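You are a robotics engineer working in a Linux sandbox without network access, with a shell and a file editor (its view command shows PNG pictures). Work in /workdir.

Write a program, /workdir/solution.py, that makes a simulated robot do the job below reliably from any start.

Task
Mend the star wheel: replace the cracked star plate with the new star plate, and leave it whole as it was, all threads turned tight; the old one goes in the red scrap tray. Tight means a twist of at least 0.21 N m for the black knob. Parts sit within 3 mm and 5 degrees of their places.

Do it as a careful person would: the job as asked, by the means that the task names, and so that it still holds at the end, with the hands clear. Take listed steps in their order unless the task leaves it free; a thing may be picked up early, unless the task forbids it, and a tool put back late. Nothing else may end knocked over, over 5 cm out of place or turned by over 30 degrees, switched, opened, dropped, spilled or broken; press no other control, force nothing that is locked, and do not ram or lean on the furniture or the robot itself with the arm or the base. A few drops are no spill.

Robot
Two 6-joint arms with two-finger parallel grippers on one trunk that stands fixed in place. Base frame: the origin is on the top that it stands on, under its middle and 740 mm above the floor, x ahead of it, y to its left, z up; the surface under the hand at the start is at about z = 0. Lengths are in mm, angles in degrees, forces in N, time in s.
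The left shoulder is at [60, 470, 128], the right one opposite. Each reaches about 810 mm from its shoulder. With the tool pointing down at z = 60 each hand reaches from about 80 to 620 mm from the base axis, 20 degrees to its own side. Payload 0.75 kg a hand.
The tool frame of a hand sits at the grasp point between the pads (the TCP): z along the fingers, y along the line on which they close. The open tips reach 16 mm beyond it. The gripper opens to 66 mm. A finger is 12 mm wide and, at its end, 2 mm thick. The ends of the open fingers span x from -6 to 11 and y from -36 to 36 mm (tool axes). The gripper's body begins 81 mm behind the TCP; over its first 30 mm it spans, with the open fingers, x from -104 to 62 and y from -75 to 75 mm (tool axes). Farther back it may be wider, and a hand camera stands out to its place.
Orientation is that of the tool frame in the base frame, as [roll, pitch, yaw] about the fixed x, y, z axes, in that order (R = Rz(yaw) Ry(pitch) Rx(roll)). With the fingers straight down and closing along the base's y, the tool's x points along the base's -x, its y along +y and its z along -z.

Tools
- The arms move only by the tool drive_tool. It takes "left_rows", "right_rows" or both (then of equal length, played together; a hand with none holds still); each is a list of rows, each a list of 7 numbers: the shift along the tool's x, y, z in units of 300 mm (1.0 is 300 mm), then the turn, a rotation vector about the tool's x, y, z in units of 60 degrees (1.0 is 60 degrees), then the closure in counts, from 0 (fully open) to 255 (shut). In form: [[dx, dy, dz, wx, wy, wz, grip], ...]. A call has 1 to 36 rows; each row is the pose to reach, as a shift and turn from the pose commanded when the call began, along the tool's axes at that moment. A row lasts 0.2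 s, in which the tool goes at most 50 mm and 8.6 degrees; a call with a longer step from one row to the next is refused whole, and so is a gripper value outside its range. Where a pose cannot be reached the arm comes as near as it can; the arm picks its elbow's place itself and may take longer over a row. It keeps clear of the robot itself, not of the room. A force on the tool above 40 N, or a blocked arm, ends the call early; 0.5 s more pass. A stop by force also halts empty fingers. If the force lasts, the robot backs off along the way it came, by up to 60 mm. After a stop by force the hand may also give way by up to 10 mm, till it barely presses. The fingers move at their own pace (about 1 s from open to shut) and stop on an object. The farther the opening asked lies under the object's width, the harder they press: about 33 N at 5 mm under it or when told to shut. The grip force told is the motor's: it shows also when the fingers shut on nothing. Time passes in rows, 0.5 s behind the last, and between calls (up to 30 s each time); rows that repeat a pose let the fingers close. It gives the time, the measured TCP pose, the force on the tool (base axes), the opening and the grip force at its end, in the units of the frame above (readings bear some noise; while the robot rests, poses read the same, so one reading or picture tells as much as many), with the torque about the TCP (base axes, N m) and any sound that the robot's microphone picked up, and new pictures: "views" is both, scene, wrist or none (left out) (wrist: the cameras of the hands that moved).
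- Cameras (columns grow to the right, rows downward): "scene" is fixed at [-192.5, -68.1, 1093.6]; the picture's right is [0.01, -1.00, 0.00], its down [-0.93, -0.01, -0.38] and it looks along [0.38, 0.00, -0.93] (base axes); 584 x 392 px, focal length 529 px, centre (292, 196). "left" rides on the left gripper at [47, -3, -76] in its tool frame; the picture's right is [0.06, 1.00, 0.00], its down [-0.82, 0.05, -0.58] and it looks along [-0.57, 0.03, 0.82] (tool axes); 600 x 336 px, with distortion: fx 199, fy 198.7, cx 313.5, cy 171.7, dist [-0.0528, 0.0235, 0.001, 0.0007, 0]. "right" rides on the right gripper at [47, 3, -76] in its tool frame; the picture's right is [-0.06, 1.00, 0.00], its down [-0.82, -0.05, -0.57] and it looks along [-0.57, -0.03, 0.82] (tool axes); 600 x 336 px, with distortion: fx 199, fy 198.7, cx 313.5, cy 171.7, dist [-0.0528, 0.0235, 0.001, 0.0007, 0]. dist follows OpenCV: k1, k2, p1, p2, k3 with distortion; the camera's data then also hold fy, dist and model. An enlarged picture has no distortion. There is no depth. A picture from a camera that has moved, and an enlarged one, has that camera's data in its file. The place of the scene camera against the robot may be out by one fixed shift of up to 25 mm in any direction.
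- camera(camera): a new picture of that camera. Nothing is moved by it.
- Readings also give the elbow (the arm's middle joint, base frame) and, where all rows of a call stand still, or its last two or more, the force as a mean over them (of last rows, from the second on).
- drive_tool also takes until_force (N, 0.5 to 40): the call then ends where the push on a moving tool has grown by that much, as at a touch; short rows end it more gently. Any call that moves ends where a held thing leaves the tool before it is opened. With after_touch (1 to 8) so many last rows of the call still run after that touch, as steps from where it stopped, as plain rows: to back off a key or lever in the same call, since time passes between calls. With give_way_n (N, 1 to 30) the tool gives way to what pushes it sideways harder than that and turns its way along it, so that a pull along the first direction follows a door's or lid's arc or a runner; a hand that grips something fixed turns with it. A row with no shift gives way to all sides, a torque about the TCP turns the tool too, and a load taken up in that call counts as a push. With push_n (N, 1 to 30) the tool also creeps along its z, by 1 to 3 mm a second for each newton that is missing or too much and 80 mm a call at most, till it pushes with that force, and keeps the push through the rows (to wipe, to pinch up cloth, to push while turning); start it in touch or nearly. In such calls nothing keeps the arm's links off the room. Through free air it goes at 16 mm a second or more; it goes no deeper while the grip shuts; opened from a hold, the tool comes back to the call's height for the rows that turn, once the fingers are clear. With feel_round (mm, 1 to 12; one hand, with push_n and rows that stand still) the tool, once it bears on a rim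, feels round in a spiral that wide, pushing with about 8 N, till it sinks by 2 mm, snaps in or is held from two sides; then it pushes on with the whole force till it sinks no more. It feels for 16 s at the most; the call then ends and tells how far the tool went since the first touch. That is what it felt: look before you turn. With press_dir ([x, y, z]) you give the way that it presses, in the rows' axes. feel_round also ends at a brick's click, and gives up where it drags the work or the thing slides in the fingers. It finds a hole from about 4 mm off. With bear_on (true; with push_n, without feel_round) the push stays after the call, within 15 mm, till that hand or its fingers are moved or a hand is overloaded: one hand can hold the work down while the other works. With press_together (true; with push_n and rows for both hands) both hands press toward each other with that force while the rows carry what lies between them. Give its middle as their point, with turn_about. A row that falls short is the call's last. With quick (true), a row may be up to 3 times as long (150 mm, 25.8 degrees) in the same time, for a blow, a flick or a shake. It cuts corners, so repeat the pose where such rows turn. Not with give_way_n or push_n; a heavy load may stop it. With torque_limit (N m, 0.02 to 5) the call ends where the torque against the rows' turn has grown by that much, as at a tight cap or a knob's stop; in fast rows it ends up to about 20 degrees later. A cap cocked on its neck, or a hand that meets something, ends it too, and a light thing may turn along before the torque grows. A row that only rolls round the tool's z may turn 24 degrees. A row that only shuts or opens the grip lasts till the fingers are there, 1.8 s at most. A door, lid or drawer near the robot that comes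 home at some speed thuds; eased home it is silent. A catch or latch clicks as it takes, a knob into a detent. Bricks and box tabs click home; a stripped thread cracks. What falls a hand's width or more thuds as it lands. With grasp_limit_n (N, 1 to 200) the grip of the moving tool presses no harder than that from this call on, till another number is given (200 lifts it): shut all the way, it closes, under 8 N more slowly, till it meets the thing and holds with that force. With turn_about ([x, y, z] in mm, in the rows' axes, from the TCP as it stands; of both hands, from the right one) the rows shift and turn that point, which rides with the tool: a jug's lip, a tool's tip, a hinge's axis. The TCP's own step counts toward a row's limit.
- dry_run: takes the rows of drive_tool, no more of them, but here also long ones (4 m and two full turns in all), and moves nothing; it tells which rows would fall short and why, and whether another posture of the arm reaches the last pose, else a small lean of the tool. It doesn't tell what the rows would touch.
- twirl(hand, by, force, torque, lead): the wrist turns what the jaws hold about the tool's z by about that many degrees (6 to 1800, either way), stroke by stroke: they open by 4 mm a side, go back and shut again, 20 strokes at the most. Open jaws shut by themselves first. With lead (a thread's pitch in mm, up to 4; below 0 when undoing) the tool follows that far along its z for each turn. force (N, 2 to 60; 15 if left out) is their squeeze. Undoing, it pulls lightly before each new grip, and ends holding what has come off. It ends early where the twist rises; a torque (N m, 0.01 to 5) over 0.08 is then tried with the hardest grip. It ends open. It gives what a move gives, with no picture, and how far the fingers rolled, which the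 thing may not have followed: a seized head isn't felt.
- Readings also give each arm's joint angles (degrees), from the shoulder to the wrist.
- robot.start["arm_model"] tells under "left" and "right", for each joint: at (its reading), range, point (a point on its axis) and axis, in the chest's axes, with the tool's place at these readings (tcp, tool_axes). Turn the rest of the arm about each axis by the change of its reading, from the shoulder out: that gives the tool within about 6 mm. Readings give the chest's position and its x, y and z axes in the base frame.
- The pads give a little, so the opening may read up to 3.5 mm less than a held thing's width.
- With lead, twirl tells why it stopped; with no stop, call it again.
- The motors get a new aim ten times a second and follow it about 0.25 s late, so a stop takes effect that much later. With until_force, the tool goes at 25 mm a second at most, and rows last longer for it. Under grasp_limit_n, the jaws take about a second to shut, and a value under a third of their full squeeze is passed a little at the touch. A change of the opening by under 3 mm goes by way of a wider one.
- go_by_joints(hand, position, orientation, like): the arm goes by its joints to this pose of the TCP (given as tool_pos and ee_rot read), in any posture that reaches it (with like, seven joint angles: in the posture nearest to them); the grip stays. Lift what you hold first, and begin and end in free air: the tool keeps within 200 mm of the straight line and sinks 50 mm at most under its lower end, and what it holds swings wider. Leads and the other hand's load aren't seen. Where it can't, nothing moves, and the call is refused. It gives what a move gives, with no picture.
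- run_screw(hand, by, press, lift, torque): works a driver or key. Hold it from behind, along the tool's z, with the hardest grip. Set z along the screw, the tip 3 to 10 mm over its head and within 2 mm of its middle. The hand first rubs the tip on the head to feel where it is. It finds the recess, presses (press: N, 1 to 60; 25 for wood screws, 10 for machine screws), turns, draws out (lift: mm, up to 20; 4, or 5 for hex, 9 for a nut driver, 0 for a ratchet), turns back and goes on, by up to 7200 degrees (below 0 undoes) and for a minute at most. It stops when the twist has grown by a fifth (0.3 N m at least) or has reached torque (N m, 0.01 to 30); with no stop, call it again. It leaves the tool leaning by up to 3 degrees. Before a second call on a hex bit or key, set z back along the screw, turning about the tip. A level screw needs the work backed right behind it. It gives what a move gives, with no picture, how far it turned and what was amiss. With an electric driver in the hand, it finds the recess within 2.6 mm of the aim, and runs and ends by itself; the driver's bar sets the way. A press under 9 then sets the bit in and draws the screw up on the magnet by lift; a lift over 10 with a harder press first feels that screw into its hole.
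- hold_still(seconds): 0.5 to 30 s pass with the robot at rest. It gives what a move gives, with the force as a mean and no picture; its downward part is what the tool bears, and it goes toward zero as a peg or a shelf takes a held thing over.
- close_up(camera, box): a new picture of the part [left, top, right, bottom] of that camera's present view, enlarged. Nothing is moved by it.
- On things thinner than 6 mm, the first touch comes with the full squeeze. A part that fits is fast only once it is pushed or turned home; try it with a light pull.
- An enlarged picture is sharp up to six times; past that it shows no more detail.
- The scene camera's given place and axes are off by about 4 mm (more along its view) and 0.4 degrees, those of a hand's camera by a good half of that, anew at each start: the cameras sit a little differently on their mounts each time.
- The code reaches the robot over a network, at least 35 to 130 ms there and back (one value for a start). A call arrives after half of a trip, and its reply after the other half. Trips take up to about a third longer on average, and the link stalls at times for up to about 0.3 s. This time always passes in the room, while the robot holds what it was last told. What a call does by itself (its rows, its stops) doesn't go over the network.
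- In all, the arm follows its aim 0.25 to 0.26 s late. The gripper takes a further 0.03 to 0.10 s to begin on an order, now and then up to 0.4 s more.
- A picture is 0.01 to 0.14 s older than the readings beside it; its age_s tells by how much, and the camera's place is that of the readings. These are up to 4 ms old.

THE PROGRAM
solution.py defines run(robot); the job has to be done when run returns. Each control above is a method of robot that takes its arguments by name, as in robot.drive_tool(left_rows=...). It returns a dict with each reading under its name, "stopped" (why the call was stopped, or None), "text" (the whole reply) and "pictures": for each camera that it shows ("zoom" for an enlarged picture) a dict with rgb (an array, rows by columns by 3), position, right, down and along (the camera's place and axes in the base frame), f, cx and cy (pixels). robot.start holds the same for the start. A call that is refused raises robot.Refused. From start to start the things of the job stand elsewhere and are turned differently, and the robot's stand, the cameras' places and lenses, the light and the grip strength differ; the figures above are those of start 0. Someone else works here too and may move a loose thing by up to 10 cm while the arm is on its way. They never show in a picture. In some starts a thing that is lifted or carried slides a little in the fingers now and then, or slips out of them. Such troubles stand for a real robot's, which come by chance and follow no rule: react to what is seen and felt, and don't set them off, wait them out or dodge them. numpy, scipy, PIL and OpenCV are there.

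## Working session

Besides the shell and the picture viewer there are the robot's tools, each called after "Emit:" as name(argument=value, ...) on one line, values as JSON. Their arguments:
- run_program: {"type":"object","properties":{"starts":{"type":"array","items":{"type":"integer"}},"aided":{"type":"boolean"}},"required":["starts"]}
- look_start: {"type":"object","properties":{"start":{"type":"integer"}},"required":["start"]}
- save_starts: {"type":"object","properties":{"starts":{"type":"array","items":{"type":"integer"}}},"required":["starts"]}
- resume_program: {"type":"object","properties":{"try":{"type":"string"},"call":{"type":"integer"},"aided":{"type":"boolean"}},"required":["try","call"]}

Start 0 reads:
clock: 0.0
left_tool_pos: [290.9, 201.8, 273.9]
left_ee_rot: [179.5, -0.5, 179.7]
left_wrist_force: [-0.4, 0.3, 0.1]
left_wrist_torque: [0.0, 0.0, 0.01]
left_width: 66.1
left_grasp_force: 0.1
left_joint angles: [49.2, 0.0, 0.0, 81.2, 0.1, 99.4, 48.9]
left_elbow: [100.4, 423.7, 427.0]
right_tool_pos: [300.8, -469.8, 325.2]
right_ee_rot: [180.0, -0.6, -179.8]
right_wrist_force: [-0.4, -0.2, -0.1]
right_wrist_torque: [-0.01, 0.03, -0.03]
right_width: 66.2
right_grasp_force: 0.0
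right_joint angles: [0.1, -19.1, 0.0, 90.9, 0.0, 108.9, -0.2]
right_elbow: [17.3, -471.9, 433.7]
chest position: [-0.1, -0.0, 127.9]
chest axes: [[1.0, 0.0, 0.0], [0.0, 1.0, 0.0], [0.0, 0.0, 1.0]]
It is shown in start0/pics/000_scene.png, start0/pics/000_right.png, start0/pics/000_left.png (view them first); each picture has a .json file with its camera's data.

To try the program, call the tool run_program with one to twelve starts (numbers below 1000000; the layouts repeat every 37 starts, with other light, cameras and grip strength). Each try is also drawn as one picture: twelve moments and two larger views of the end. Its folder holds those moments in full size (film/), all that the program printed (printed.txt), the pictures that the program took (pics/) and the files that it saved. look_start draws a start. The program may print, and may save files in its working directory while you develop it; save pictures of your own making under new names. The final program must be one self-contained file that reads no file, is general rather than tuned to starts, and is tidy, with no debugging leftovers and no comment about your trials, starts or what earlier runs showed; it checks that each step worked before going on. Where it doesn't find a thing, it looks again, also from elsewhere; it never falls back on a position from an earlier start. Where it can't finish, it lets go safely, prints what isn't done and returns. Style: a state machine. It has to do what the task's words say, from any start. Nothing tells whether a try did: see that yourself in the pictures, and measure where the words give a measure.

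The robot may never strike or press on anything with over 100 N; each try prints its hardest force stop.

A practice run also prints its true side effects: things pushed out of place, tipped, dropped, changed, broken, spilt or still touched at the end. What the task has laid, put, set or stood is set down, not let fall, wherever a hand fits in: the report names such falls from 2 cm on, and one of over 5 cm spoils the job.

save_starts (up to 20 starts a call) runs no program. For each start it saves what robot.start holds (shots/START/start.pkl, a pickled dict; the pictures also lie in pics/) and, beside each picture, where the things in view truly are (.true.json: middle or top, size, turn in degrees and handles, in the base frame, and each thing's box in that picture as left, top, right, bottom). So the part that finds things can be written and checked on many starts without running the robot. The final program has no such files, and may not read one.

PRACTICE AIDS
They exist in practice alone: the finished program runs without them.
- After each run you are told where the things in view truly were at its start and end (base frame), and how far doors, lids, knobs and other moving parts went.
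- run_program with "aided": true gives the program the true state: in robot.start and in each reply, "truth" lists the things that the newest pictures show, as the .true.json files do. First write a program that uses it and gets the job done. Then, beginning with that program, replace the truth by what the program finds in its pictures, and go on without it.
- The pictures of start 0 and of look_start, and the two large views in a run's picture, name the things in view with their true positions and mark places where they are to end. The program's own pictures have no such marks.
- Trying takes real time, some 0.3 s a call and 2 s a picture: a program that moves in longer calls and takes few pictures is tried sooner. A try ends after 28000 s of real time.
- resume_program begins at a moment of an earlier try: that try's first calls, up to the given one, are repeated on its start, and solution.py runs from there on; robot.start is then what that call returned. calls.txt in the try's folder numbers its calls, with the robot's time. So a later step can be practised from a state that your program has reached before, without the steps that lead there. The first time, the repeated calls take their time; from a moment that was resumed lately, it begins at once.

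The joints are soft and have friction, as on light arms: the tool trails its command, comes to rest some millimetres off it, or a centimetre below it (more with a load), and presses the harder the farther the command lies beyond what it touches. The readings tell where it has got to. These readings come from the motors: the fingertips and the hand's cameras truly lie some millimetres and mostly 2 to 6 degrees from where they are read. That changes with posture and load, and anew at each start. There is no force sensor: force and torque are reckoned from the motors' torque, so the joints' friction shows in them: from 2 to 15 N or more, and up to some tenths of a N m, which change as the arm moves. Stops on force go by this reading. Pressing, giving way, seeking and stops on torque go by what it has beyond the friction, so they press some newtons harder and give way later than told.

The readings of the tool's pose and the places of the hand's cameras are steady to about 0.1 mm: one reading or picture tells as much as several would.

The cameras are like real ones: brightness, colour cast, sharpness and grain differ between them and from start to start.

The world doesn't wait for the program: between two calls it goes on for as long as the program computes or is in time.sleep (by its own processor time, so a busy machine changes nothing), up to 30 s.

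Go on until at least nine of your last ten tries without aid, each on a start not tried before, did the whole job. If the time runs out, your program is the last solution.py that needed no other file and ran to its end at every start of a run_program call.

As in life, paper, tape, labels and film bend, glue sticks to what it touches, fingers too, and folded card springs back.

```bash
cd /workdir; ls -laR . | head -50; cat start0/pics/*.json; nproc; free -g; python3 -c "import cv2, numpy, scipy; print(cv2.__version__, numpy.__version__, scipy.__version__)"
```

```text
.:
total 16
drwxr-xr-x  4 agent agent 4096 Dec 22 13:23 .
drwxr-xr-x 22 root  root  4096 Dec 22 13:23 ..
drwxr-xr-x  2 agent agent 4096 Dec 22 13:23 pics
drwxr-xr-x  3 agent agent 4096 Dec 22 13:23 start0

./pics:
total 8
drwxr-xr-x 2 agent agent 4096 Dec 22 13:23 .
drwxr-xr-x 4 agent agent 4096 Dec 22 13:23 ..

./start0:
total 12
drwxr-xr-x 3 agent agent 4096 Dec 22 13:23 .
drwxr-xr-x 4 agent agent 4096 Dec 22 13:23 ..
drwxr-xr-x 2 agent agent 4096 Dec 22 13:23 pics

./start0/pics:
total 792
drwxr-xr-x 2 agent agent   4096 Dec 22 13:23 .
drwxr-xr-x 3 agent agent   4096 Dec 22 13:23 ..
-rw-r--r-- 1 agent agent    271 Jan  1  1970 000_left.json
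-rw-r--r-- 1 agent agent 245387 Jan  1  1970 000_left.png
-rw-r--r-- 1 agent agent    275 Jan  1  1970 000_right.json
-rw-r--r-- 1 agent agent 226497 Jan  1  1970 000_right.png
-rw-r--r-- 1 agent agent    194 Jan  1  1970 000_scene.json
-rw-r--r-- 1 agent agent 312616 Jan  1  1970 000_scene.png
{"position": [244.1, 198.6, 349.4], "right": [-0.054, 0.9985, 0.0091], "down": [0.8207, 0.0392, 0.5699], "along": [0.5688, 0.0382, -0.8216], "f": 199.0, "cx": 313.5, "cy": 171.7, "fy": 198.7, "dist": [-0.0528, 0.0235, 0.001, 0.0007, 0], "model": "radial", "age_s": 0.021}{"position": [255.2, -467.0, 400.7], "right": [0.0568, 0.9984, -0.0002], "down": [0.8223, -0.0467, 0.5672], "along": [0.5663, -0.0324, -0.8236], "f": 199.0, "cx": 313.5, "cy": 171.7, "fy": 198.7, "dist": [-0.0528, 0.0235, 0.001, 0.0007, 0], "model": "radial", "age_s": 0.023}{"position": [-192.5, -68.1, 1093.6], "right": [0.0076, -1.0, 0.0], "down": [-0.9257, -0.0071, -0.3781], "along": [0.3781, 0.0029, -0.9258], "f": 529.0, "cx": 292.0, "cy": 196.0, "age_s": 0.072}2
               total        used        free      shared  buff/cache   available
Mem:               3           0           3           0           0           3
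Swap:              0           0           0
4.12.0 2.3.5 1.16.1
```

View /workdir/start0/pics/000_scene.png

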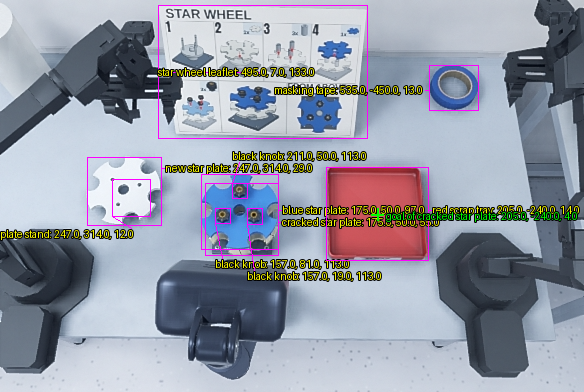

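View /workdir/start0/pics/000_right.png

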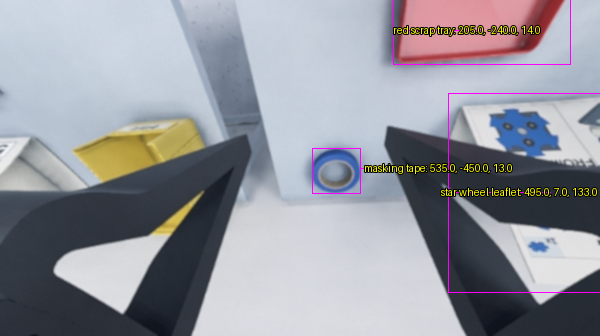

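View /workdir/start0/pics/000_left.png

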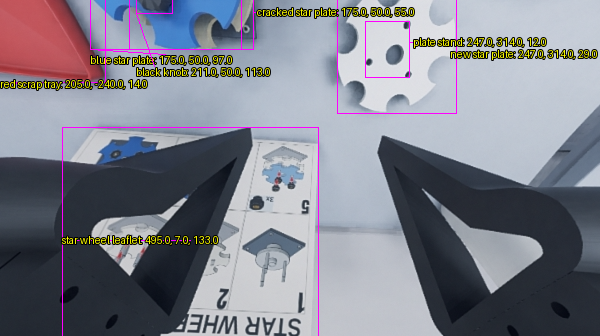

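```bash
cd /workdir; cat > solution.py <<'EOF'
import numpy as np, pickle
from PIL import Image
def run(robot):
    s=robot.start
    for k,v in s.items():
        if k!='pictures': print(k, ':', v)
    print([m for m in dir(robot)])
    for i,b in enumerate([[155,0,370,145],[160,15,265,85],[260,15,365,85],[165,72,270,142],[260,72,365,142],[190,165,300,265],[75,150,180,230]]):
        r=robot.close_up(camera='scene',box=b)
        p=r['pictures']['zoom']
        print({k:v for k,v in p.items() if k!='rgb'}, p['rgb'].shape)
        print(r['text'])
EOF
```

```text
(no output)
```

Emit:
run_program(starts=[0], aided=true)

```text
start 0: the program ran to its end; ended at 1 s after 7 calls; force stops 0; side effects: none; picture: runs/001_start0/film.png
truly, at the start (base frame, mm): new star plate middle [247.0, 314.0, 29.0], turned -41.0 degrees; blue star plate middle [175.0, 50.0, 97.0], turned -90.0 degrees; black knob middle [211.0, 50.0, 113.0], turned -90.0 degrees; black knob middle [157.0, 81.0, 113.0], turned -90.0 degrees; black knob middle [157.0, 19.0, 113.0], turned -90.0 degrees; cracked star plate middle [175.0, 50.0, 55.0], turned -90.0 degrees; red scrap tray top [205.0, -240.0, 4.0], turned -180.0 degrees; plate stand middle [247.0, 314.0, 12.0], turned -61.0 degrees; star wheel leaflet middle [495.0, 7.0, 133.0], turned -91.0 degrees; masking tape middle [535.0, -450.0, 13.0], turned -90.0 degrees; red scrap tray middle [205.0, -240.0, 14.0], turned -90.0 degrees
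truly, at the end (base frame, mm): new star plate middle [247.0, 314.0, 29.0], turned -41.0 degrees; blue star plate middle [175.0, 50.0, 97.0], turned -90.0 degrees; black knob middle [211.0, 50.0, 113.0], turned -90.0 degrees; black knob middle [157.0, 81.0, 113.0], turned -90.0 degrees; black knob middle [157.0, 19.0, 113.0], turned -90.0 degrees; cracked star plate middle [175.0, 50.0, 55.0], turned -90.0 degrees; red scrap tray top [205.0, -240.0, 4.0], turned -180.0 degrees; plate stand middle [247.0, 314.0, 12.0], turned -61.0 degrees; star wheel leaflet middle [495.0, 7.0, 133.0], turned -91.0 degrees; masking tape middle [535.0, -450.0, 13.0], turned -90.0 degrees; red scrap tray middle [205.0, -240.0, 14.0], turned -90.0 degrees
'__delattr__', '__dict__', '__dir__', '__doc__', '__eq__', '__firstlineno__', '__format__', '__ge__', '__getattr__', '__getattribute__', '__getstate__', '__gt__', '__hash__', '__init__', '__init_subclass__', '__le__', '__lt__', '__module__', '__ne__', '__new__', '__reduce__', '__reduce_ex__', '__repr__', '__setattr__', '__sizeof__', '__static_attributes__', '__str__', '__subclasshook__', '__weakref__', '_answer', '_n', 'start']
{'position': array([-192.5,  -68.1, 1093.6]), 'right': array([ 0.0076, -1.    ,  0.    ]), 'down': array([-0.9257, -0.0071, -0.3781]), 'along': array([ 0.3781,  0.0029, -0.9258]), 'f': 1430.1, 'cx': 371.8, 'cy': 529.9, 'age_s': 0.062} (392, 584, 3)
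2.70 times; it has an f, cx and cy of its own
{'position': array([-192.5,  -68.1, 1093.6]), 'right': array([ 0.0076, -1.    ,  0.    ]), 'down': array([-0.9257, -0.0071, -0.3781]), 'along': array([ 0.3781,  0.0029, -0.9258]), 'f': 2942.2, 'cx': 734.2, 'cy': 1008.0, 'age_s': 0.105} (392, 584, 3)
5.56 times; it has an f, cx and cy of its own
{'position': array([-192.5,  -68.1, 1093.6]), 'right': array([ 0.0076, -1.    ,  0.    ]), 'down': array([-0.9257, -0.0071, -0.3781]), 'along': array([ 0.3781,  0.0029, -0.9258]), 'f': 2942.2, 'cx': 178.0, 'cy': 1008.0, 'age_s': 0.101} (392, 584, 3)
5.56 times; it has an f, cx and cy of its own
{'position': array([-192.5,  -68.1, 1093.6]), 'right': array([ 0.0076, -1.    ,  0.    ]), 'down': array([-0.9257, -0.0071, -0.3781]), 'along': array([ 0.3781,  0.0029, -0.9258]), 'f': 2942.2, 'cx': 706.4, 'cy': 691.0, 'age_s': 0.098} (392, 584, 3)
5.56 times; it has an f, cx and cy of its own
{'position': array([-192.5,  -68.1, 1093.6]), 'right': array([ 0.0076, -1.    ,  0.    ]), 'down': array([-0.9257, -0.0071, -0.3781]), 'along': array([ 0.3781,  0.0029, -0.9258]), 'f': 2942.2, 'cx': 178.0, 'cy': 691.0, 'age_s': 0.094} (392, 584, 3)
5.56 times; it has an f, cx and cy of its own
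{'position': array([-192.5,  -68.1, 1093.6]), 'right': array([ 0.0076, -1.    ,  0.    ]), 'down': array([-0.9257, -0.0071, -0.3781]), 'along': array([ 0.3781,  0.0029, -0.9258]), 'f': 2073.7, 'cx': 476.2, 'cy': 121.5, 'age_s': 0.071} (392, 584, 3)
3.92 times; it has an f, cx and cy of its own
{'position': array([-192.5,  -68.1, 1093.6]), 'right': array([ 0.0076, -1.    ,  0.    ]), 'down': array([-0.9257, -0.0071, -0.3781]), 'along': array([ 0.3781,  0.0029, -0.9258]), 'f': 2592.1, 'cx': 1098.1, 'cy': 225.4, 'age_s': 0.067} (392, 584, 3)
4.90 times; it has an f, cx and cy of its own
```

Emit:
save_starts(starts=[0,1,2,3,4,5,6,7,8,9,10,11,12,13,14,15,16,17,18,19])

```text
shots/0: start.pkl, pics/000_scene.true.json, pics/000_right.true.json, pics/000_left.true.json
shots/1: start.pkl, pics/000_scene.true.json, pics/000_right.true.json, pics/000_left.true.json
shots/2: start.pkl, pics/000_scene.true.json, pics/000_right.true.json, pics/000_left.true.json
shots/3: start.pkl, pics/000_scene.true.json, pics/000_right.true.json, pics/000_left.true.json
shots/4: start.pkl, pics/000_scene.true.json, pics/000_right.true.json, pics/000_left.true.json
shots/5: start.pkl, pics/000_scene.true.json, pics/000_right.true.json, pics/000_left.true.json
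shots/6: start.pkl, pics/000_scene.true.json, pics/000_right.true.json, pics/000_left.true.json
shots/7: start.pkl, pics/000_scene.true.json, pics/000_right.true.json, pics/000_left.true.json
shots/8: start.pkl, pics/000_scene.true.json, pics/000_right.true.json, pics/000_left.true.json
shots/9: start.pkl, pics/000_scene.true.json, pics/000_right.true.json, pics/000_left.true.json
shots/10: start.pkl, pics/000_scene.true.json, pics/000_right.true.json, pics/000_left.true.json
shots/11: start.pkl, pics/000_scene.true.json, pics/000_right.true.json, pics/000_left.true.json
shots/12: start.pkl, pics/000_scene.true.json, pics/000_right.true.json, pics/000_left.true.json
shots/13: start.pkl, pics/000_scene.true.json, pics/000_right.true.json, pics/000_left.true.json
shots/14: start.pkl, pics/000_scene.true.json, pics/000_right.true.json, pics/000_left.true.json
shots/15: start.pkl, pics/000_scene.true.json, pics/000_right.true.json, pics/000_left.true.json
shots/16: start.pkl, pics/000_scene.true.json, pics/000_right.true.json, pics/000_left.true.json
shots/17: start.pkl, pics/000_scene.true.json, pics/000_right.true.json, pics/000_left.true.json
shots/18: start.pkl, pics/000_scene.true.json, pics/000_right.true.json, pics/000_left.true.json
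shots/19: start.pkl, pics/000_scene.true.json, pics/000_right.true.json, pics/000_left.true.json
```

```bash
cd /workdir; ls -R runs/001_start0; cat runs/001_start0/printed.txt | head -40; cat runs/001_start0/calls.txt; cat shots/0/pics/000_scene.true.json
```

```text
runs/001_start0:
calls.txt
film
film.png
pics
printed.txt
solution.py

runs/001_start0/film:
00_0s.png
01_0s.png
02_0s.png
03_0s.png
04_0s.png
05_0s.png
06_1s.png
07_1s.png
08_1s.png
09_1s.png
10_1s.png
11_1s.png

runs/001_start0/pics:
000_left.json
000_left.png
000_right.json
000_right.png
000_scene.json
000_scene.png
001_zoom.json
001_zoom.png
002_zoom.json
002_zoom.png
003_zoom.json
003_zoom.png
004_zoom.json
004_zoom.png
005_zoom.json
005_zoom.png
006_zoom.json
006_zoom.png
007_zoom.json
007_zoom.png
stopped : None
text : clock: 0.0
left_tool_pos: [290.9, 201.8, 273.9]
left_ee_rot: [179.5, -0.5, 179.7]
left_wrist_force: [-0.4, 0.3, 0.1]
left_wrist_torque: [0.0, 0.0, 0.01]
left_width: 66.1
left_grasp_force: 0.1
left_joint angles: [49.2, 0.0, 0.0, 81.2, 0.1, 99.4, 48.9]
left_elbow: [100.4, 423.7, 427.0]
right_tool_pos: [300.8, -469.8, 325.2]
right_ee_rot: [180.0, -0.6, -179.8]
right_wrist_force: [-0.4, -0.2, -0.1]
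right_wrist_torque: [-0.01, 0.03, -0.03]
right_width: 66.2
right_grasp_force: 0.0
right_joint angles: [0.1, -19.1, 0.0, 90.9, 0.0, 108.9, -0.2]
right_elbow: [17.3, -471.9, 433.7]
chest position: [-0.1, -0.0, 127.9]
chest axes: [[1.0, 0.0, 0.0], [0.0, 1.0, 0.0], [0.0, 0.0, 1.0]]
clock : 0.0
left_tool_pos : [290.9, 201.8, 273.9]
left_ee_rot : [179.5, -0.5, 179.7]
left_wrist_force : [-0.4, 0.3, 0.1]
left_wrist_torque : [0.0, 0.0, 0.01]
left_width : 66.1
left_grasp_force : 0.1
left_joint angles : [49.2, 0.0, 0.0, 81.2, 0.1, 99.4, 48.9]
left_elbow : [100.4, 423.7, 427.0]
right_tool_pos : [300.8, -469.8, 325.2]
right_ee_rot : [180.0, -0.6, -179.8]
right_wrist_force : [-0.4, -0.2, -0.1]
right_wrist_torque : [-0.01, 0.03, -0.03]
right_width : 66.2
right_grasp_force : 0.0
right_joint angles : [0.1, -19.1, 0.0, 90.9, 0.0, 108.9, -0.2]
right_elbow : [17.3, -471.9, 433.7]
chest position : [-0.1, -0.0, 127.9]
chest axes : [[1.0, 0.0, 0.0], [0.0, 1.0, 0.0], [0.0, 0.0, 1.0]]
truth : [{'name': 'new star plate', 'centre': [247.0, 314.0, 29.0], 'size': [156.0, 160.0, 10.0], 'yaw': -41.0, 'tilt': 0, 'foot_top_z': [24.0, 34.0]}, {'name': 'blue star plate', 'centre': [175.0, 50.0, 97.0], 'size': [156.0, 160.0, 10.0], 'yaw': -90.0, 'tilt': 0, 'foot_top_z': [92.0, 102.0]}, {'name': 'black knob', 'centre': [211.0, 50.0, 113.0], 'size': [30.0, 28.0, 22.0], 'yaw': -90.0, 'tilt': 0, 'foot_top_z': [102.0, 124.0]}, {'name': 'black knob', 'centre': [157.0, 81.0, 113.0], 'size': [30.0, 28.0, 22.0], 'yaw': -90.0, 'tilt': 0, 'foot_top_z': [102.0, 124.0]}, {'name': 'black knob', 'centre': [157.0, 19.0, 113.0], 'size': [30.0, 28.0, 22.0], 'yaw': -90.0, 'tilt': 0, 'foot_top_z': [102.0, 124.0]}, {'name': 'cracked star plate', 'centre': [175.0, 50.0, 55.0], 'size': [156.0, 160.0, 10.0], 'yaw': -90.0, 'tilt':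 0, 'foot_top_z': [50.0, 60.0]}, {'name': 'red scrap tray', 'top': [205.0, -240.0, 4.0], 'size': [200.0, 200.0], 'yaw': -180.0}, {'name': 'plate stand', 'centre': [247.0, 314.0, 12.0], 'size': [100.0, 100.0, 24.0], 'yaw': -61.0, 'tilt': 0, 'foot_top_z': [0.0, 24.0]}, {'name': 'star wheel leaflet', 'centre': [495.0, 7.0, 133.0], 'size': [420.0, 193.0, 265.0], 'yaw': -91.0, 'tilt': 0, 'foot_top_z': [0.0, 265.0]}, {'name': 'masking tape', 'centre': [535.0, -450.0, 13.0], 'size': [112.0, 112.0, 25.0], 'yaw': -90.0, 'tilt': 0, 'foot_top_z': [0.0, 25.0]}, {'name': 'red scrap tray', 'centre': [205.0, -240.0, 14.0], 'size': [210.0, 210.0, 28.0], 'yaw': -90.0, 'tilt': 0, 'foot_top_z': [0.0, 28.0]}]
1 0.2 s close_up
2 0.3 s close_up
3 0.4 s close_up
4 0.6 s close_up
5 0.7 s close_up
6 0.8 s close_up
7 0.9 s close_up
{"time_s": 0.0, "things": [{"name": "new star plate", "centre": [247.0, 314.0, 29.0], "size": [156.0, 160.0, 10.0], "yaw": -41.0, "tilt": 0, "foot_top_z": [24.0, 34.0], "box": [87, 157, 161, 225]}, {"name": "blue star plate", "centre": [175.0, 50.0, 97.0], "size": [156.0, 160.0, 10.0], "yaw": -90.0, "tilt": 0, "foot_top_z": [92.0, 102.0], "box": [201, 174, 278, 249]}, {"name": "black knob", "centre": [211.0, 50.0, 113.0], "size": [30.0, 28.0, 22.0], "yaw": -90.0, "tilt": 0, "foot_top_z": [102.0, 124.0], "box": [232, 183, 247, 198]}, {"name": "black knob", "centre": [157.0, 81.0, 113.0], "size": [30.0, 28.0, 22.0], "yaw": -90.0, "tilt": 0, "foot_top_z": [102.0, 124.0], "box": [215, 208, 230, 223]}, {"name": "black knob", "centre": [157.0, 19.0, 113.0], "size": [30.0, 28.0, 22.0], "yaw": -90.0, "tilt": 0, "foot_top_z": [102.0, 124.0], "box": [247, 208, 262, 224]}, {"name": "cracked star plate", "centre": [175.0, 50.0, 55.0], "size": [156.0, 160.0, 10.0], "yaw": -90.0, "tilt":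 0, "foot_top_z": [50.0, 60.0], "box": [205, 183, 278, 255]}, {"name": "red scrap tray", "top": [205.0, -240.0, 4.0], "size": [200.0, 200.0], "yaw": -180.0}, {"name": "plate stand", "centre": [247.0, 314.0, 12.0], "size": [100.0, 100.0, 24.0], "yaw": -61.0, "tilt": 0, "foot_top_z": [0.0, 24.0], "box": [112, 179, 150, 216]}, {"name": "star wheel leaflet", "centre": [495.0, 7.0, 133.0], "size": [420.0, 193.0, 265.0], "yaw": -91.0, "tilt": 0, "foot_top_z": [0.0, 265.0], "box": [158, 5, 367, 138]}, {"name": "masking tape", "centre": [535.0, -450.0, 13.0], "size": [112.0, 112.0, 25.0], "yaw": -90.0, "tilt": 0, "foot_top_z": [0.0, 25.0], "box": [429, 65, 478, 110]}, {"name": "red scrap tray", "centre": [205.0, -240.0, 14.0], "size": [210.0, 210.0, 28.0], "yaw": -90.0, "tilt": 0, "foot_top_z": [0.0, 28.0], "box": [326, 167, 428, 260]}]}
```

View /workdir/runs/001_start0/film.png

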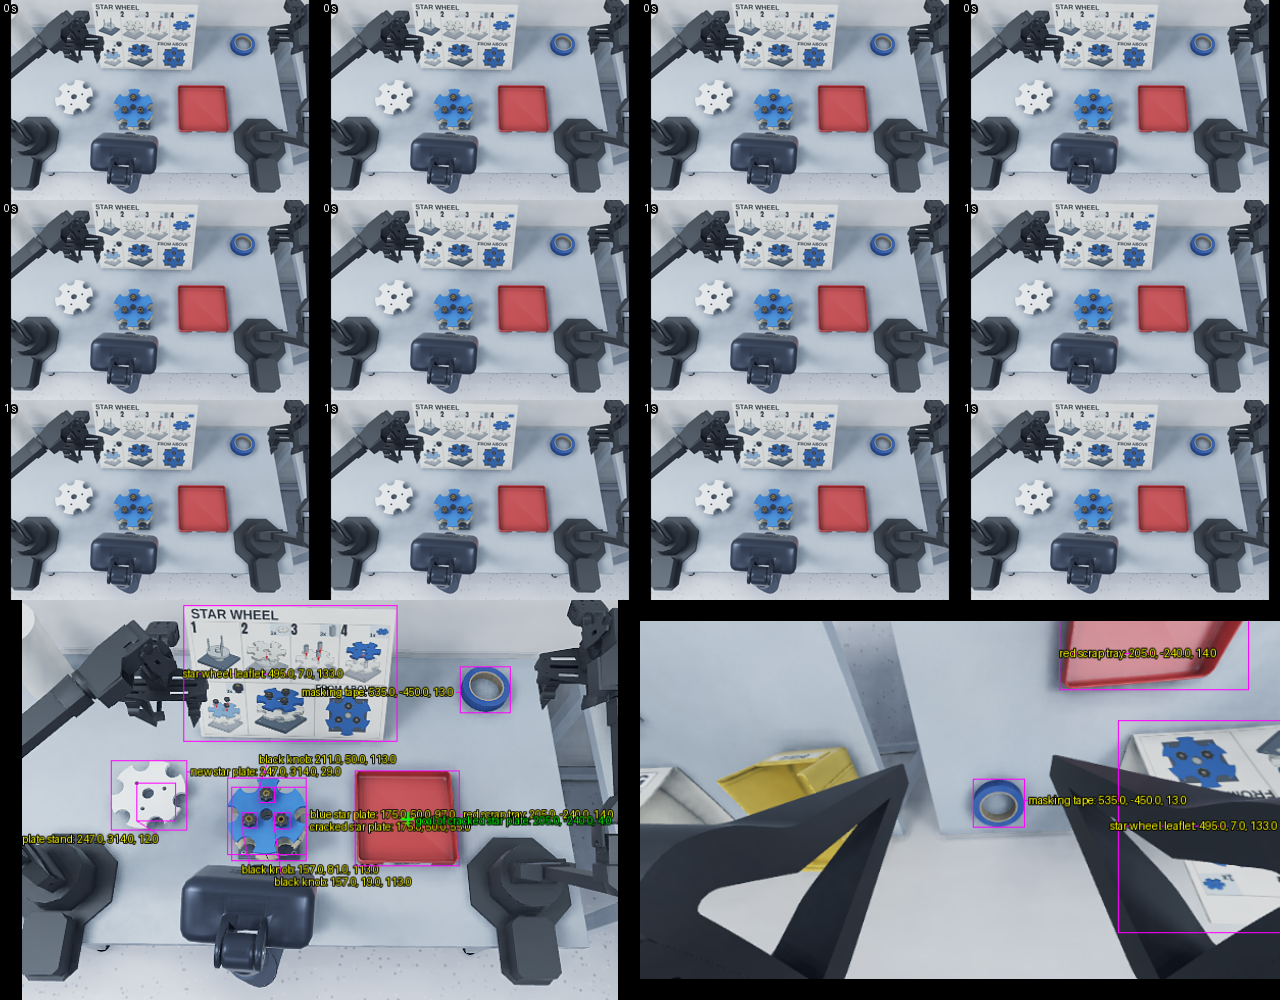

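```bash
cd /workdir; mkdir -p tools; cat > tools/mont.py <<'EOF'
import sys
from PIL import Image
def mont(files,out,cols=2,scale=1.0):
    ims=[Image.open(f).convert('RGB') for f in files]
    ims=[i.resize((int(i.width*scale),int(i.height*scale)),Image.LANCZOS) for i in ims]
    w=max(i.width for i in ims);h=max(i.height for i in ims)
    rows=(len(ims)+cols-1)//cols
    M=Image.new('RGB',(w*cols,h*rows))
    for k,i in enumerate(ims): M.paste(i,((k%cols)*w,(k//cols)*h))
    M.save(out)
if __name__=='__main__':
    mont(sys.argv[4:],sys.argv[1],int(sys.argv[2]),float(sys.argv[3]))
EOF
python3 tools/mont.py /tmp/a.png 2 1.3 runs/001_start0/pics/00[2345]_zoom.png; python3 tools/mont.py /tmp/b.png 2 1.3 runs/001_start0/pics/00[67]_zoom.png; grep arm_model runs/001_start0/printed.txt
```

```text
arm_model : {'left': {'at': [49.22, 0.05, 0.0, 81.22, 0.08, 99.45, 48.9], 'range': [[-175.0, 175.0], [-104.0, 70.0], [0.0, 0.0], [2.0, 178.0], [-175.0, 175.0], [-105.0, 126.0], [-175.0, 175.0]], 'point': [[60.0, 470.0, -48.0], [60.0, 470.0, 0.0], [60.0, 470.0, 0.0], [99.1, 424.7, 300.0], [228.2, 275.0, 330.3], [292.7, 200.2, 345.5], [291.8, 201.1, 240.8]], 'axis': [[0.0, 0.0, -1.0], [0.7573, 0.6531, 0.0], [0.0, 0.0, 0.0], [0.7573, 0.6531, 0.0], [-0.6455, 0.7485, -0.1518], [0.7574, 0.6529, -0.0014], [0.0092, -0.0085, 0.9999]], 'slides': [False, False, False, False, False, False, False], 'tcp': [291.0, 201.9, 145.8], 'tool_axes': [[-1.0, 0.005, 0.0084], [0.0051, 1.0, 0.0085], [-0.0084, 0.0085, -0.9999]]}, 'right': {'at': [0.09, -19.08, 0.0, 90.86, -0.01, 108.91, -0.17], 'range': [[-175.0, 175.0], [-104.0, 70.0], [0.0, 0.0], [2.0, 178.0], [-175.0, 175.0], [-105.0, 126.0], [-175.0, 175.0]], 'point': [[60.0, -470.0, -48.0], [60.0, -470.0, 0.0], [60.0, -470.0, 0.0], [18.2, -470.1, 303.0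], [208.1, -469.8, 365.6], [303.1, -469.6, 396.9], [301.9, -469.6, 292.1]], 'axis': [[0.0, 0.0, 1.0], [-0.0016, 1.0, 0.0], [0.0, 0.0, 0.0], [-0.0016, 1.0, 0.0], [0.9498, 0.0015, 0.3128], [-0.0016, 1.0, -0.0001], [-0.0119, -0.0001, -0.9999]], 'slides': [False, False, False, False, False, False, False], 'tcp': [300.8, -469.6, 197.1], 'tool_axes': [[-0.9999, -0.0038, 0.0111], [-0.0038, 1.0, -0.0001], [-0.0111, -0.0001, -0.9999]]}}
```

View /tmp/a.png

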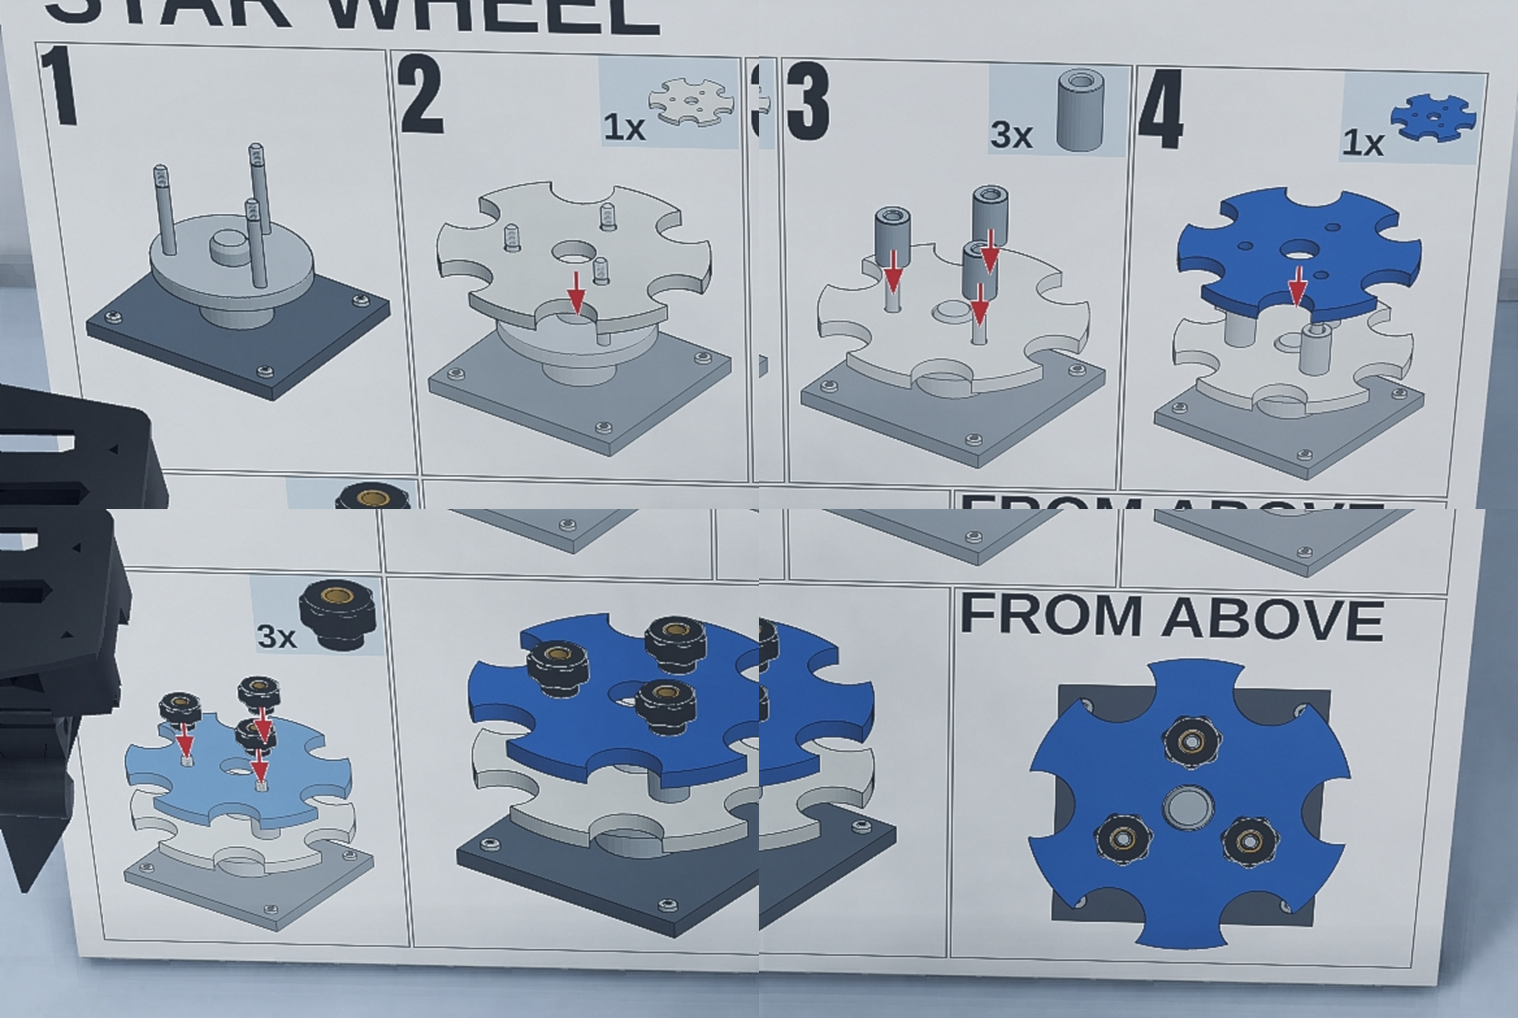

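View /tmp/b.png

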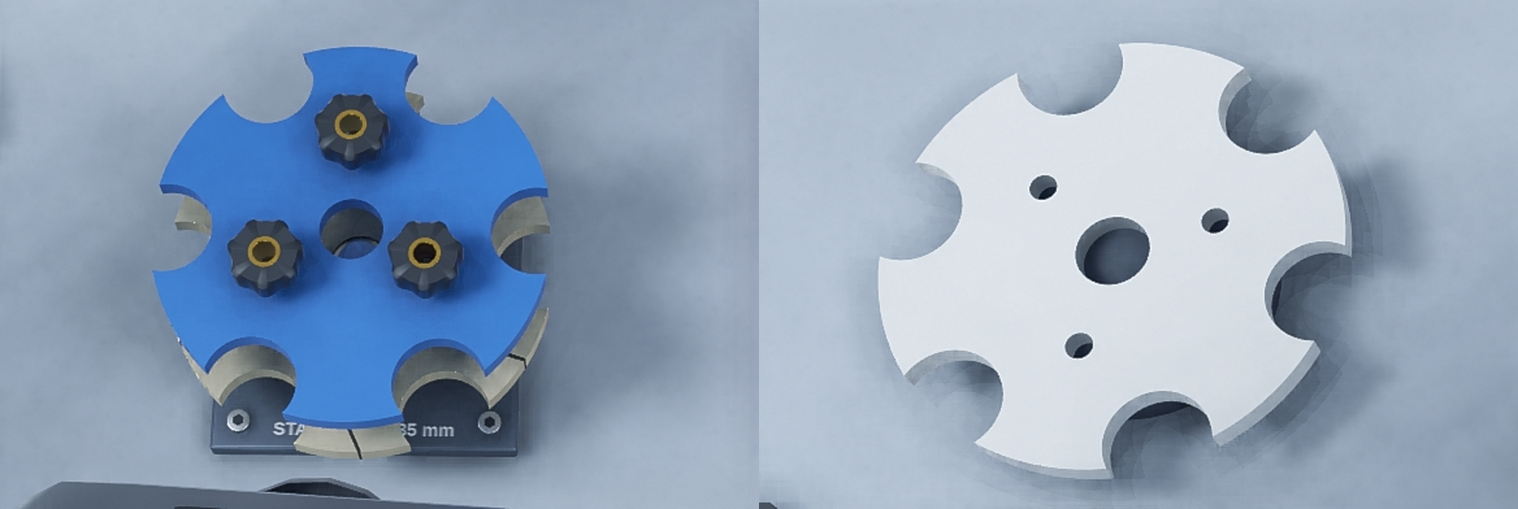

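Emit:
save_starts(starts=[20,21,22,23])

```text
shots/20: start.pkl, pics/000_scene.true.json, pics/000_right.true.json, pics/000_left.true.json
shots/21: start.pkl, pics/000_scene.true.json, pics/000_right.true.json, pics/000_left.true.json
shots/22: start.pkl, pics/000_scene.true.json, pics/000_right.true.json, pics/000_left.true.json
shots/23: start.pkl, pics/000_scene.true.json, pics/000_right.true.json, pics/000_left.true.json
```

```bash
cd /workdir; python3 - <<'EOF'
import json,pickle
for s in range(20):
    t=json.load(open(f'shots/{s}/pics/000_scene.true.json'))['things']
    st=pickle.load(open(f'shots/{s}/start.pkl','rb'))
    print(s, st['left_tool_pos'], st['right_tool_pos'], st['pictures']['scene']['position'], st['pictures']['scene']['f'], st['chest position'])
    print('    ', '; '.join(f"{x['name']} {[int(v) for v in x.get('centre')]} {int(x['yaw'])}"+(f" {[int(v) for v in x['size']]}" if s<3 or x['name'] not in ('new star plate','blue star plate','black knob','cracked star plate','red scrap tray','plate stand','star wheel leaflet') else '') for x in t if 'centre' in x and x['name'] not in ('cracked star plate',)))
EOF
python3 tools/mont.py /tmp/a.png 3 1.0 shots/{1,2,3,4,5,6,7,8,9,10,11,12}/pics/000_scene.png
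```

```text
0 [290.9, 201.8, 273.9] [300.8, -469.8, 325.2] [-192.5  -68.1 1093.6] 529.0 [-0.1, -0.0, 127.9]
     new star plate [247, 314, 29] -41 [156, 160, 10]; blue star plate [175, 50, 97] -90 [156, 160, 10]; black knob [211, 50, 113] -90 [30, 28, 22]; black knob [157, 81, 113] -90 [30, 28, 22]; black knob [157, 19, 113] -90 [30, 28, 22]; plate stand [247, 314, 12] -61 [100, 100, 24]; star wheel leaflet [495, 7, 133] -91 [420, 193, 265]; masking tape [535, -450, 13] -90 [112, 112, 25]; red scrap tray [205, -240, 14] -90 [210, 210, 28]
1 [305.5, 177.6, 273.5] [283.1, -57.7, 272.3] [-309.7  482.1  660.3] 538.5 [0.1, 0.2, 127.9]
     new star plate [226, 215, 29] -92 [156, 160, 10]; blue star plate [175, 50, 97] -90 [156, 160, 10]; black knob [211, 50, 113] -90 [30, 28, 22]; black knob [157, 81, 113] -90 [30, 28, 22]; black knob [157, 19, 113] -90 [30, 28, 22]; star wheel leaflet [483, 72, 133] -84 [420, 193, 265]; plate stand [226, 215, 12] -112 [100, 100, 24]; red scrap tray [205, -240, 14] -90 [210, 210, 28]
2 [338.4, 245.3, 274.0] [283.8, -51.3, 272.1] [-86.5 176.  963.2] 434.4 [-0.0, 0.0, 128.0]
     new star plate [141, 220, 29] -88 [156, 160, 10]; blue star plate [175, 50, 97] -90 [156, 160, 10]; black knob [211, 50, 113] -90 [30, 28, 22]; black knob [157, 81, 113] -90 [30, 28, 22]; black knob [157, 19, 113] -90 [30, 28, 22]; star wheel leaflet [454, -41, 133] -86 [420, 193, 265]; plate stand [141, 220, 12] -108 [100, 100, 24]; red scrap tray [205, -240, 14] -90 [210, 210, 28]; paper towel roll [535, 580, 115] -90 [112, 112, 230]
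3 [311.6, 166.7, 273.2] [284.0, -53.4, 272.5] [ -77.7  115.8 1024.3] 538.5 [-0.1, 0.1, 128.1]
     new star plate [236, 200, 29] -107; blue star plate [175, 50, 97] -90; black knob [211, 50, 113] -90; black knob [157, 81, 113] -90; black knob [157, 19, 113] -90; star wheel leaflet [498, 137, 133] -93; plate stand [236, 200, 12] -127; red scrap tray [205, -240, 14] -90
4 [296.2, 192.4, 273.3] [283.8, -51.5, 272.4] [-116.2   -1.8 1018.9] 538.5 [-0.1, -0.0, 128.0]
     new star plate [205, 241, 29] -47; blue star plate [175, 50, 97] -90; black knob [211, 50, 113] -90; black knob [157, 81, 113] -90; black knob [157, 19, 113] -90; star wheel leaflet [481, -47, 133] -91; plate stand [205, 241, 12] -67; red scrap tray [205, -240, 14] -90
5 [309.0, 170.8, 273.3] [283.6, -54.7, 272.0] [-258.2 -705.   338.7] 508.2 [-0.0, 0.2, 128.0]
     new star plate [166, 215, 29] -95; blue star plate [175, 50, 97] -90; spacer [211, 50, 76] -90 [20, 20, 32]; spacer [157, 81, 76] -90 [20, 20, 32]; spacer [157, 19, 76] -90 [20, 20, 32]; black knob [211, 50, 113] -90; black knob [157, 81, 113] -90; black knob [157, 19, 113] -90; star wheel leaflet [488, 74, 133] -87; plate stand [166, 215, 12] -115; red scrap tray [205, -240, 14] -90
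6 [289.0, 203.8, 273.8] [286.4, -39.7, 271.8] [-202.4  521.6  832.5] 538.5 [0.1, -0.0, 128.0]
     new star plate [254, 282, 29] -94; blue star plate [175, 50, 97] -90; black knob [211, 50, 113] -90; black knob [157, 81, 113] -90; black knob [157, 19, 113] -90; star wheel leaflet [446, -50, 133] -94; plate stand [254, 282, 12] -114; red scrap tray [205, -240, 14] -90
7 [322.9, 265.5, 273.4] [300.9, -469.8, 325.2] [-161.   439.2  917.4] 388.6 [-0.1, 0.1, 128.0]
     new star plate [109, 277, 29] -83; blue star plate [175, 50, 97] -90; black knob [211, 50, 113] -90; black knob [157, 81, 113] -90; black knob [157, 19, 113] -90; star wheel leaflet [425, 113, 133] -83; plate stand [109, 277, 12] -103; masking tape [535, -450, 13] -90 [112, 112, 25]; red scrap tray [205, -240, 14] -90; paper towel roll [535, 580, 115] -90 [112, 112, 230]
8 [302.9, 182.3, 273.0] [280.1, -71.7, 295.1] [-316.  -593.1  629.5] 498.9 [0.1, 0.0, 128.0]
     new star plate [225, 303, 29] -49; blue star plate [175, 50, 97] -90; black knob [211, 50, 113] -90; black knob [157, 81, 113] -90; black knob [157, 19, 113] -90; star wheel leaflet [469, 102, 133] -87; plate stand [225, 303, 12] -69; red scrap tray [205, -240, 14] -90
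9 [287.6, 205.5, 324.4] [280.8, -68.0, 272.6] [-189.2 -351.8  886.4] 435.0 [0.0, 0.1, 128.2]
     new star plate [190, 224, 29] -42; blue star plate [175, 50, 97] -90; black knob [211, 50, 113] -90; black knob [157, 81, 113] -90; black knob [157, 19, 113] -90; star wheel leaflet [469, -1, 133] -99; plate stand [190, 224, 12] -62; red scrap tray [205, -240, 14] -90
10 [324.1, 485.2, 300.4] [300.4, -470.6, 325.2] [-187.    54.  1156.5] 403.5 [-0.1, 0.1, 128.0]
     new star plate [29, 248, 29] -52; blue star plate [125, 100, 97] -90; black knob [161, 100, 113] -90; black knob [107, 131, 113] -90; black knob [107, 69, 113] -90; paper towel roll [485, 630, 115] -90 [112, 112, 230]; masking tape [485, -400, 13] -90 [112, 112, 25]; parts bin [445, -770, 63] -90 [150, 235, 125]; red scrap tray [155, -190, 14] -90
11 [303.7, 180.1, 273.1] [286.2, -37.6, 272.6] [ -85.6  212.  1009.6] 484.8 [-0.0, -0.2, 128.0]
     new star plate [121, 266, 29] -50; blue star plate [175, 50, 97] -90; black knob [211, 50, 113] -90; black knob [157, 81, 113] -90; black knob [157, 19, 113] -90; star wheel leaflet [434, -8, 133] -93; plate stand [121, 266, 12] -70; red scrap tray [205, -240, 14] -90
12 [332.4, 253.8, 273.7] [285.6, -40.9, 271.6] [-113.   230.6 1053.2] 538.5 [-0.1, 0.2, 128.0]
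     new star plate [231, 347, 29] -42; blue star plate [175, 50, 97] -90; black knob [211, 50, 113] -90; black knob [157, 81, 113] -90; black knob [157, 19, 113] -90; star wheel leaflet [485, 161, 133] -84; plate stand [231, 347, 12] -62; red scrap tray [205, -240, 14] -90; paper towel roll [535, 580, 115] -90 [112, 112, 230]
13 [297.7, 190.7, 273.7] [283.9, -52.0, 272.3] [-570.7  714.9  989.7] 538.5 [-0.1, 0.0, 127.9]
     new star plate [253, 343, 29] -37; blue star plate [175, 50, 97] -90; black knob [211, 50, 113] -90; black knob [157, 81, 113] -90; black knob [157, 19, 113] -90; star wheel leaflet [504, 13, 133] -87; plate stand [253, 343, 12] -57; red scrap tray [205, -240, 14] -90
14 [290.8, 201.6, 273.9] [275.8, -84.7, 272.7] [-360.8  515.3  617. ] 538.5 [0.0, 0.0, 128.0]
     new star plate [253, 204, 29] -40; blue star plate [175, 50, 97] -90; black knob [211, 50, 113] -90; black knob [157, 81, 113] -90; black knob [157, 19, 113] -90; plate stand [253, 204, 12] -60; star wheel leaflet [516, 73, 133] -89; red scrap tray [205, -240, 14] -90
15 [302.3, 362.3, 307.7] [300.3, -469.7, 324.9] [-581.9 -661.2 1057.7] 538.5 [0.1, 0.0, 128.1]
     new star plate [189, 272, 29] -96; blue star plate [125, 100, 97] -90; black knob [161, 100, 113] -90; black knob [107, 131, 113] -90; black knob [107, 69, 113] -90; plate stand [189, 272, 12] -116; masking tape [485, -400, 13] -90 [112, 112, 25]; paper towel roll [485, 630, 115] -90 [112, 112, 230]; star wheel leaflet [447, 29, 133] -97; parts bin [445, -770, 63] -90 [150, 235, 125]; red scrap tray [155, -190, 14] -90
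16 [339.3, 243.2, 274.0] [285.0, -48.4, 272.2] [-274.9 -618.4 1141.3] 538.5 [0.1, -0.1, 128.2]
     new star plate [199, 287, 29] -46; blue star plate [175, 50, 97] -90; black knob [211, 50, 113] -90; black knob [157, 81, 113] -90; black knob [157, 19, 113] -90; star wheel leaflet [489, 92, 133] -85; plate stand [199, 287, 12] -66; red scrap tray [205, -240, 14] -90; paper towel roll [535, 580, 115] -90 [112, 112, 230]
17 [305.8, 176.6, 273.2] [284.8, -47.7, 271.7] [-90.9  86.  997.6] 538.5 [0.0, -0.1, 127.9]
     new star plate [181, 219, 29] -106; blue star plate [175, 50, 97] -90; black knob [211, 50, 113] -90; black knob [157, 81, 113] -90; black knob [157, 19, 113] -90; star wheel leaflet [438, 113, 133] -81; plate stand [181, 219, 12] -126; red scrap tray [205, -240, 14] -90
18 [317.7, 272.4, 273.8] [282.6, -58.7, 272.4] [-298.2 -553.6  690. ] 502.9 [-0.0, 0.0, 127.8]
     new star plate [247, 324, 29] -44; blue star plate [175, 50, 97] -90; black knob [211, 50, 113] -90; black knob [157, 81, 113] -90; black knob [157, 19, 113] -90; plate stand [247, 324, 12] -64; star wheel leaflet [503, 38, 133] -86; red scrap tray [205, -240, 14] -90; paper towel roll [535, 580, 115] -90 [112, 112, 230]
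19 [279.7, 343.5, 274.4] [300.6, -470.4, 325.0] [-370.3 -507.9  839.8] 530.8 [-0.2, 0.1, 127.9]
     new star plate [226, 247, 29] -73; blue star plate [175, 100, 97] -90; black knob [211, 100, 113] -90; black knob [157, 131, 113] -90; black knob [157, 69, 113] -90; plate stand [226, 247, 12] -93; star wheel leaflet [481, 204, 133] -97; masking tape [535, -400, 13] -90 [112, 112, 25]; paper towel roll [535, 630, 115] -90 [112, 112, 230]; red scrap tray [205, -190, 14] -90
```

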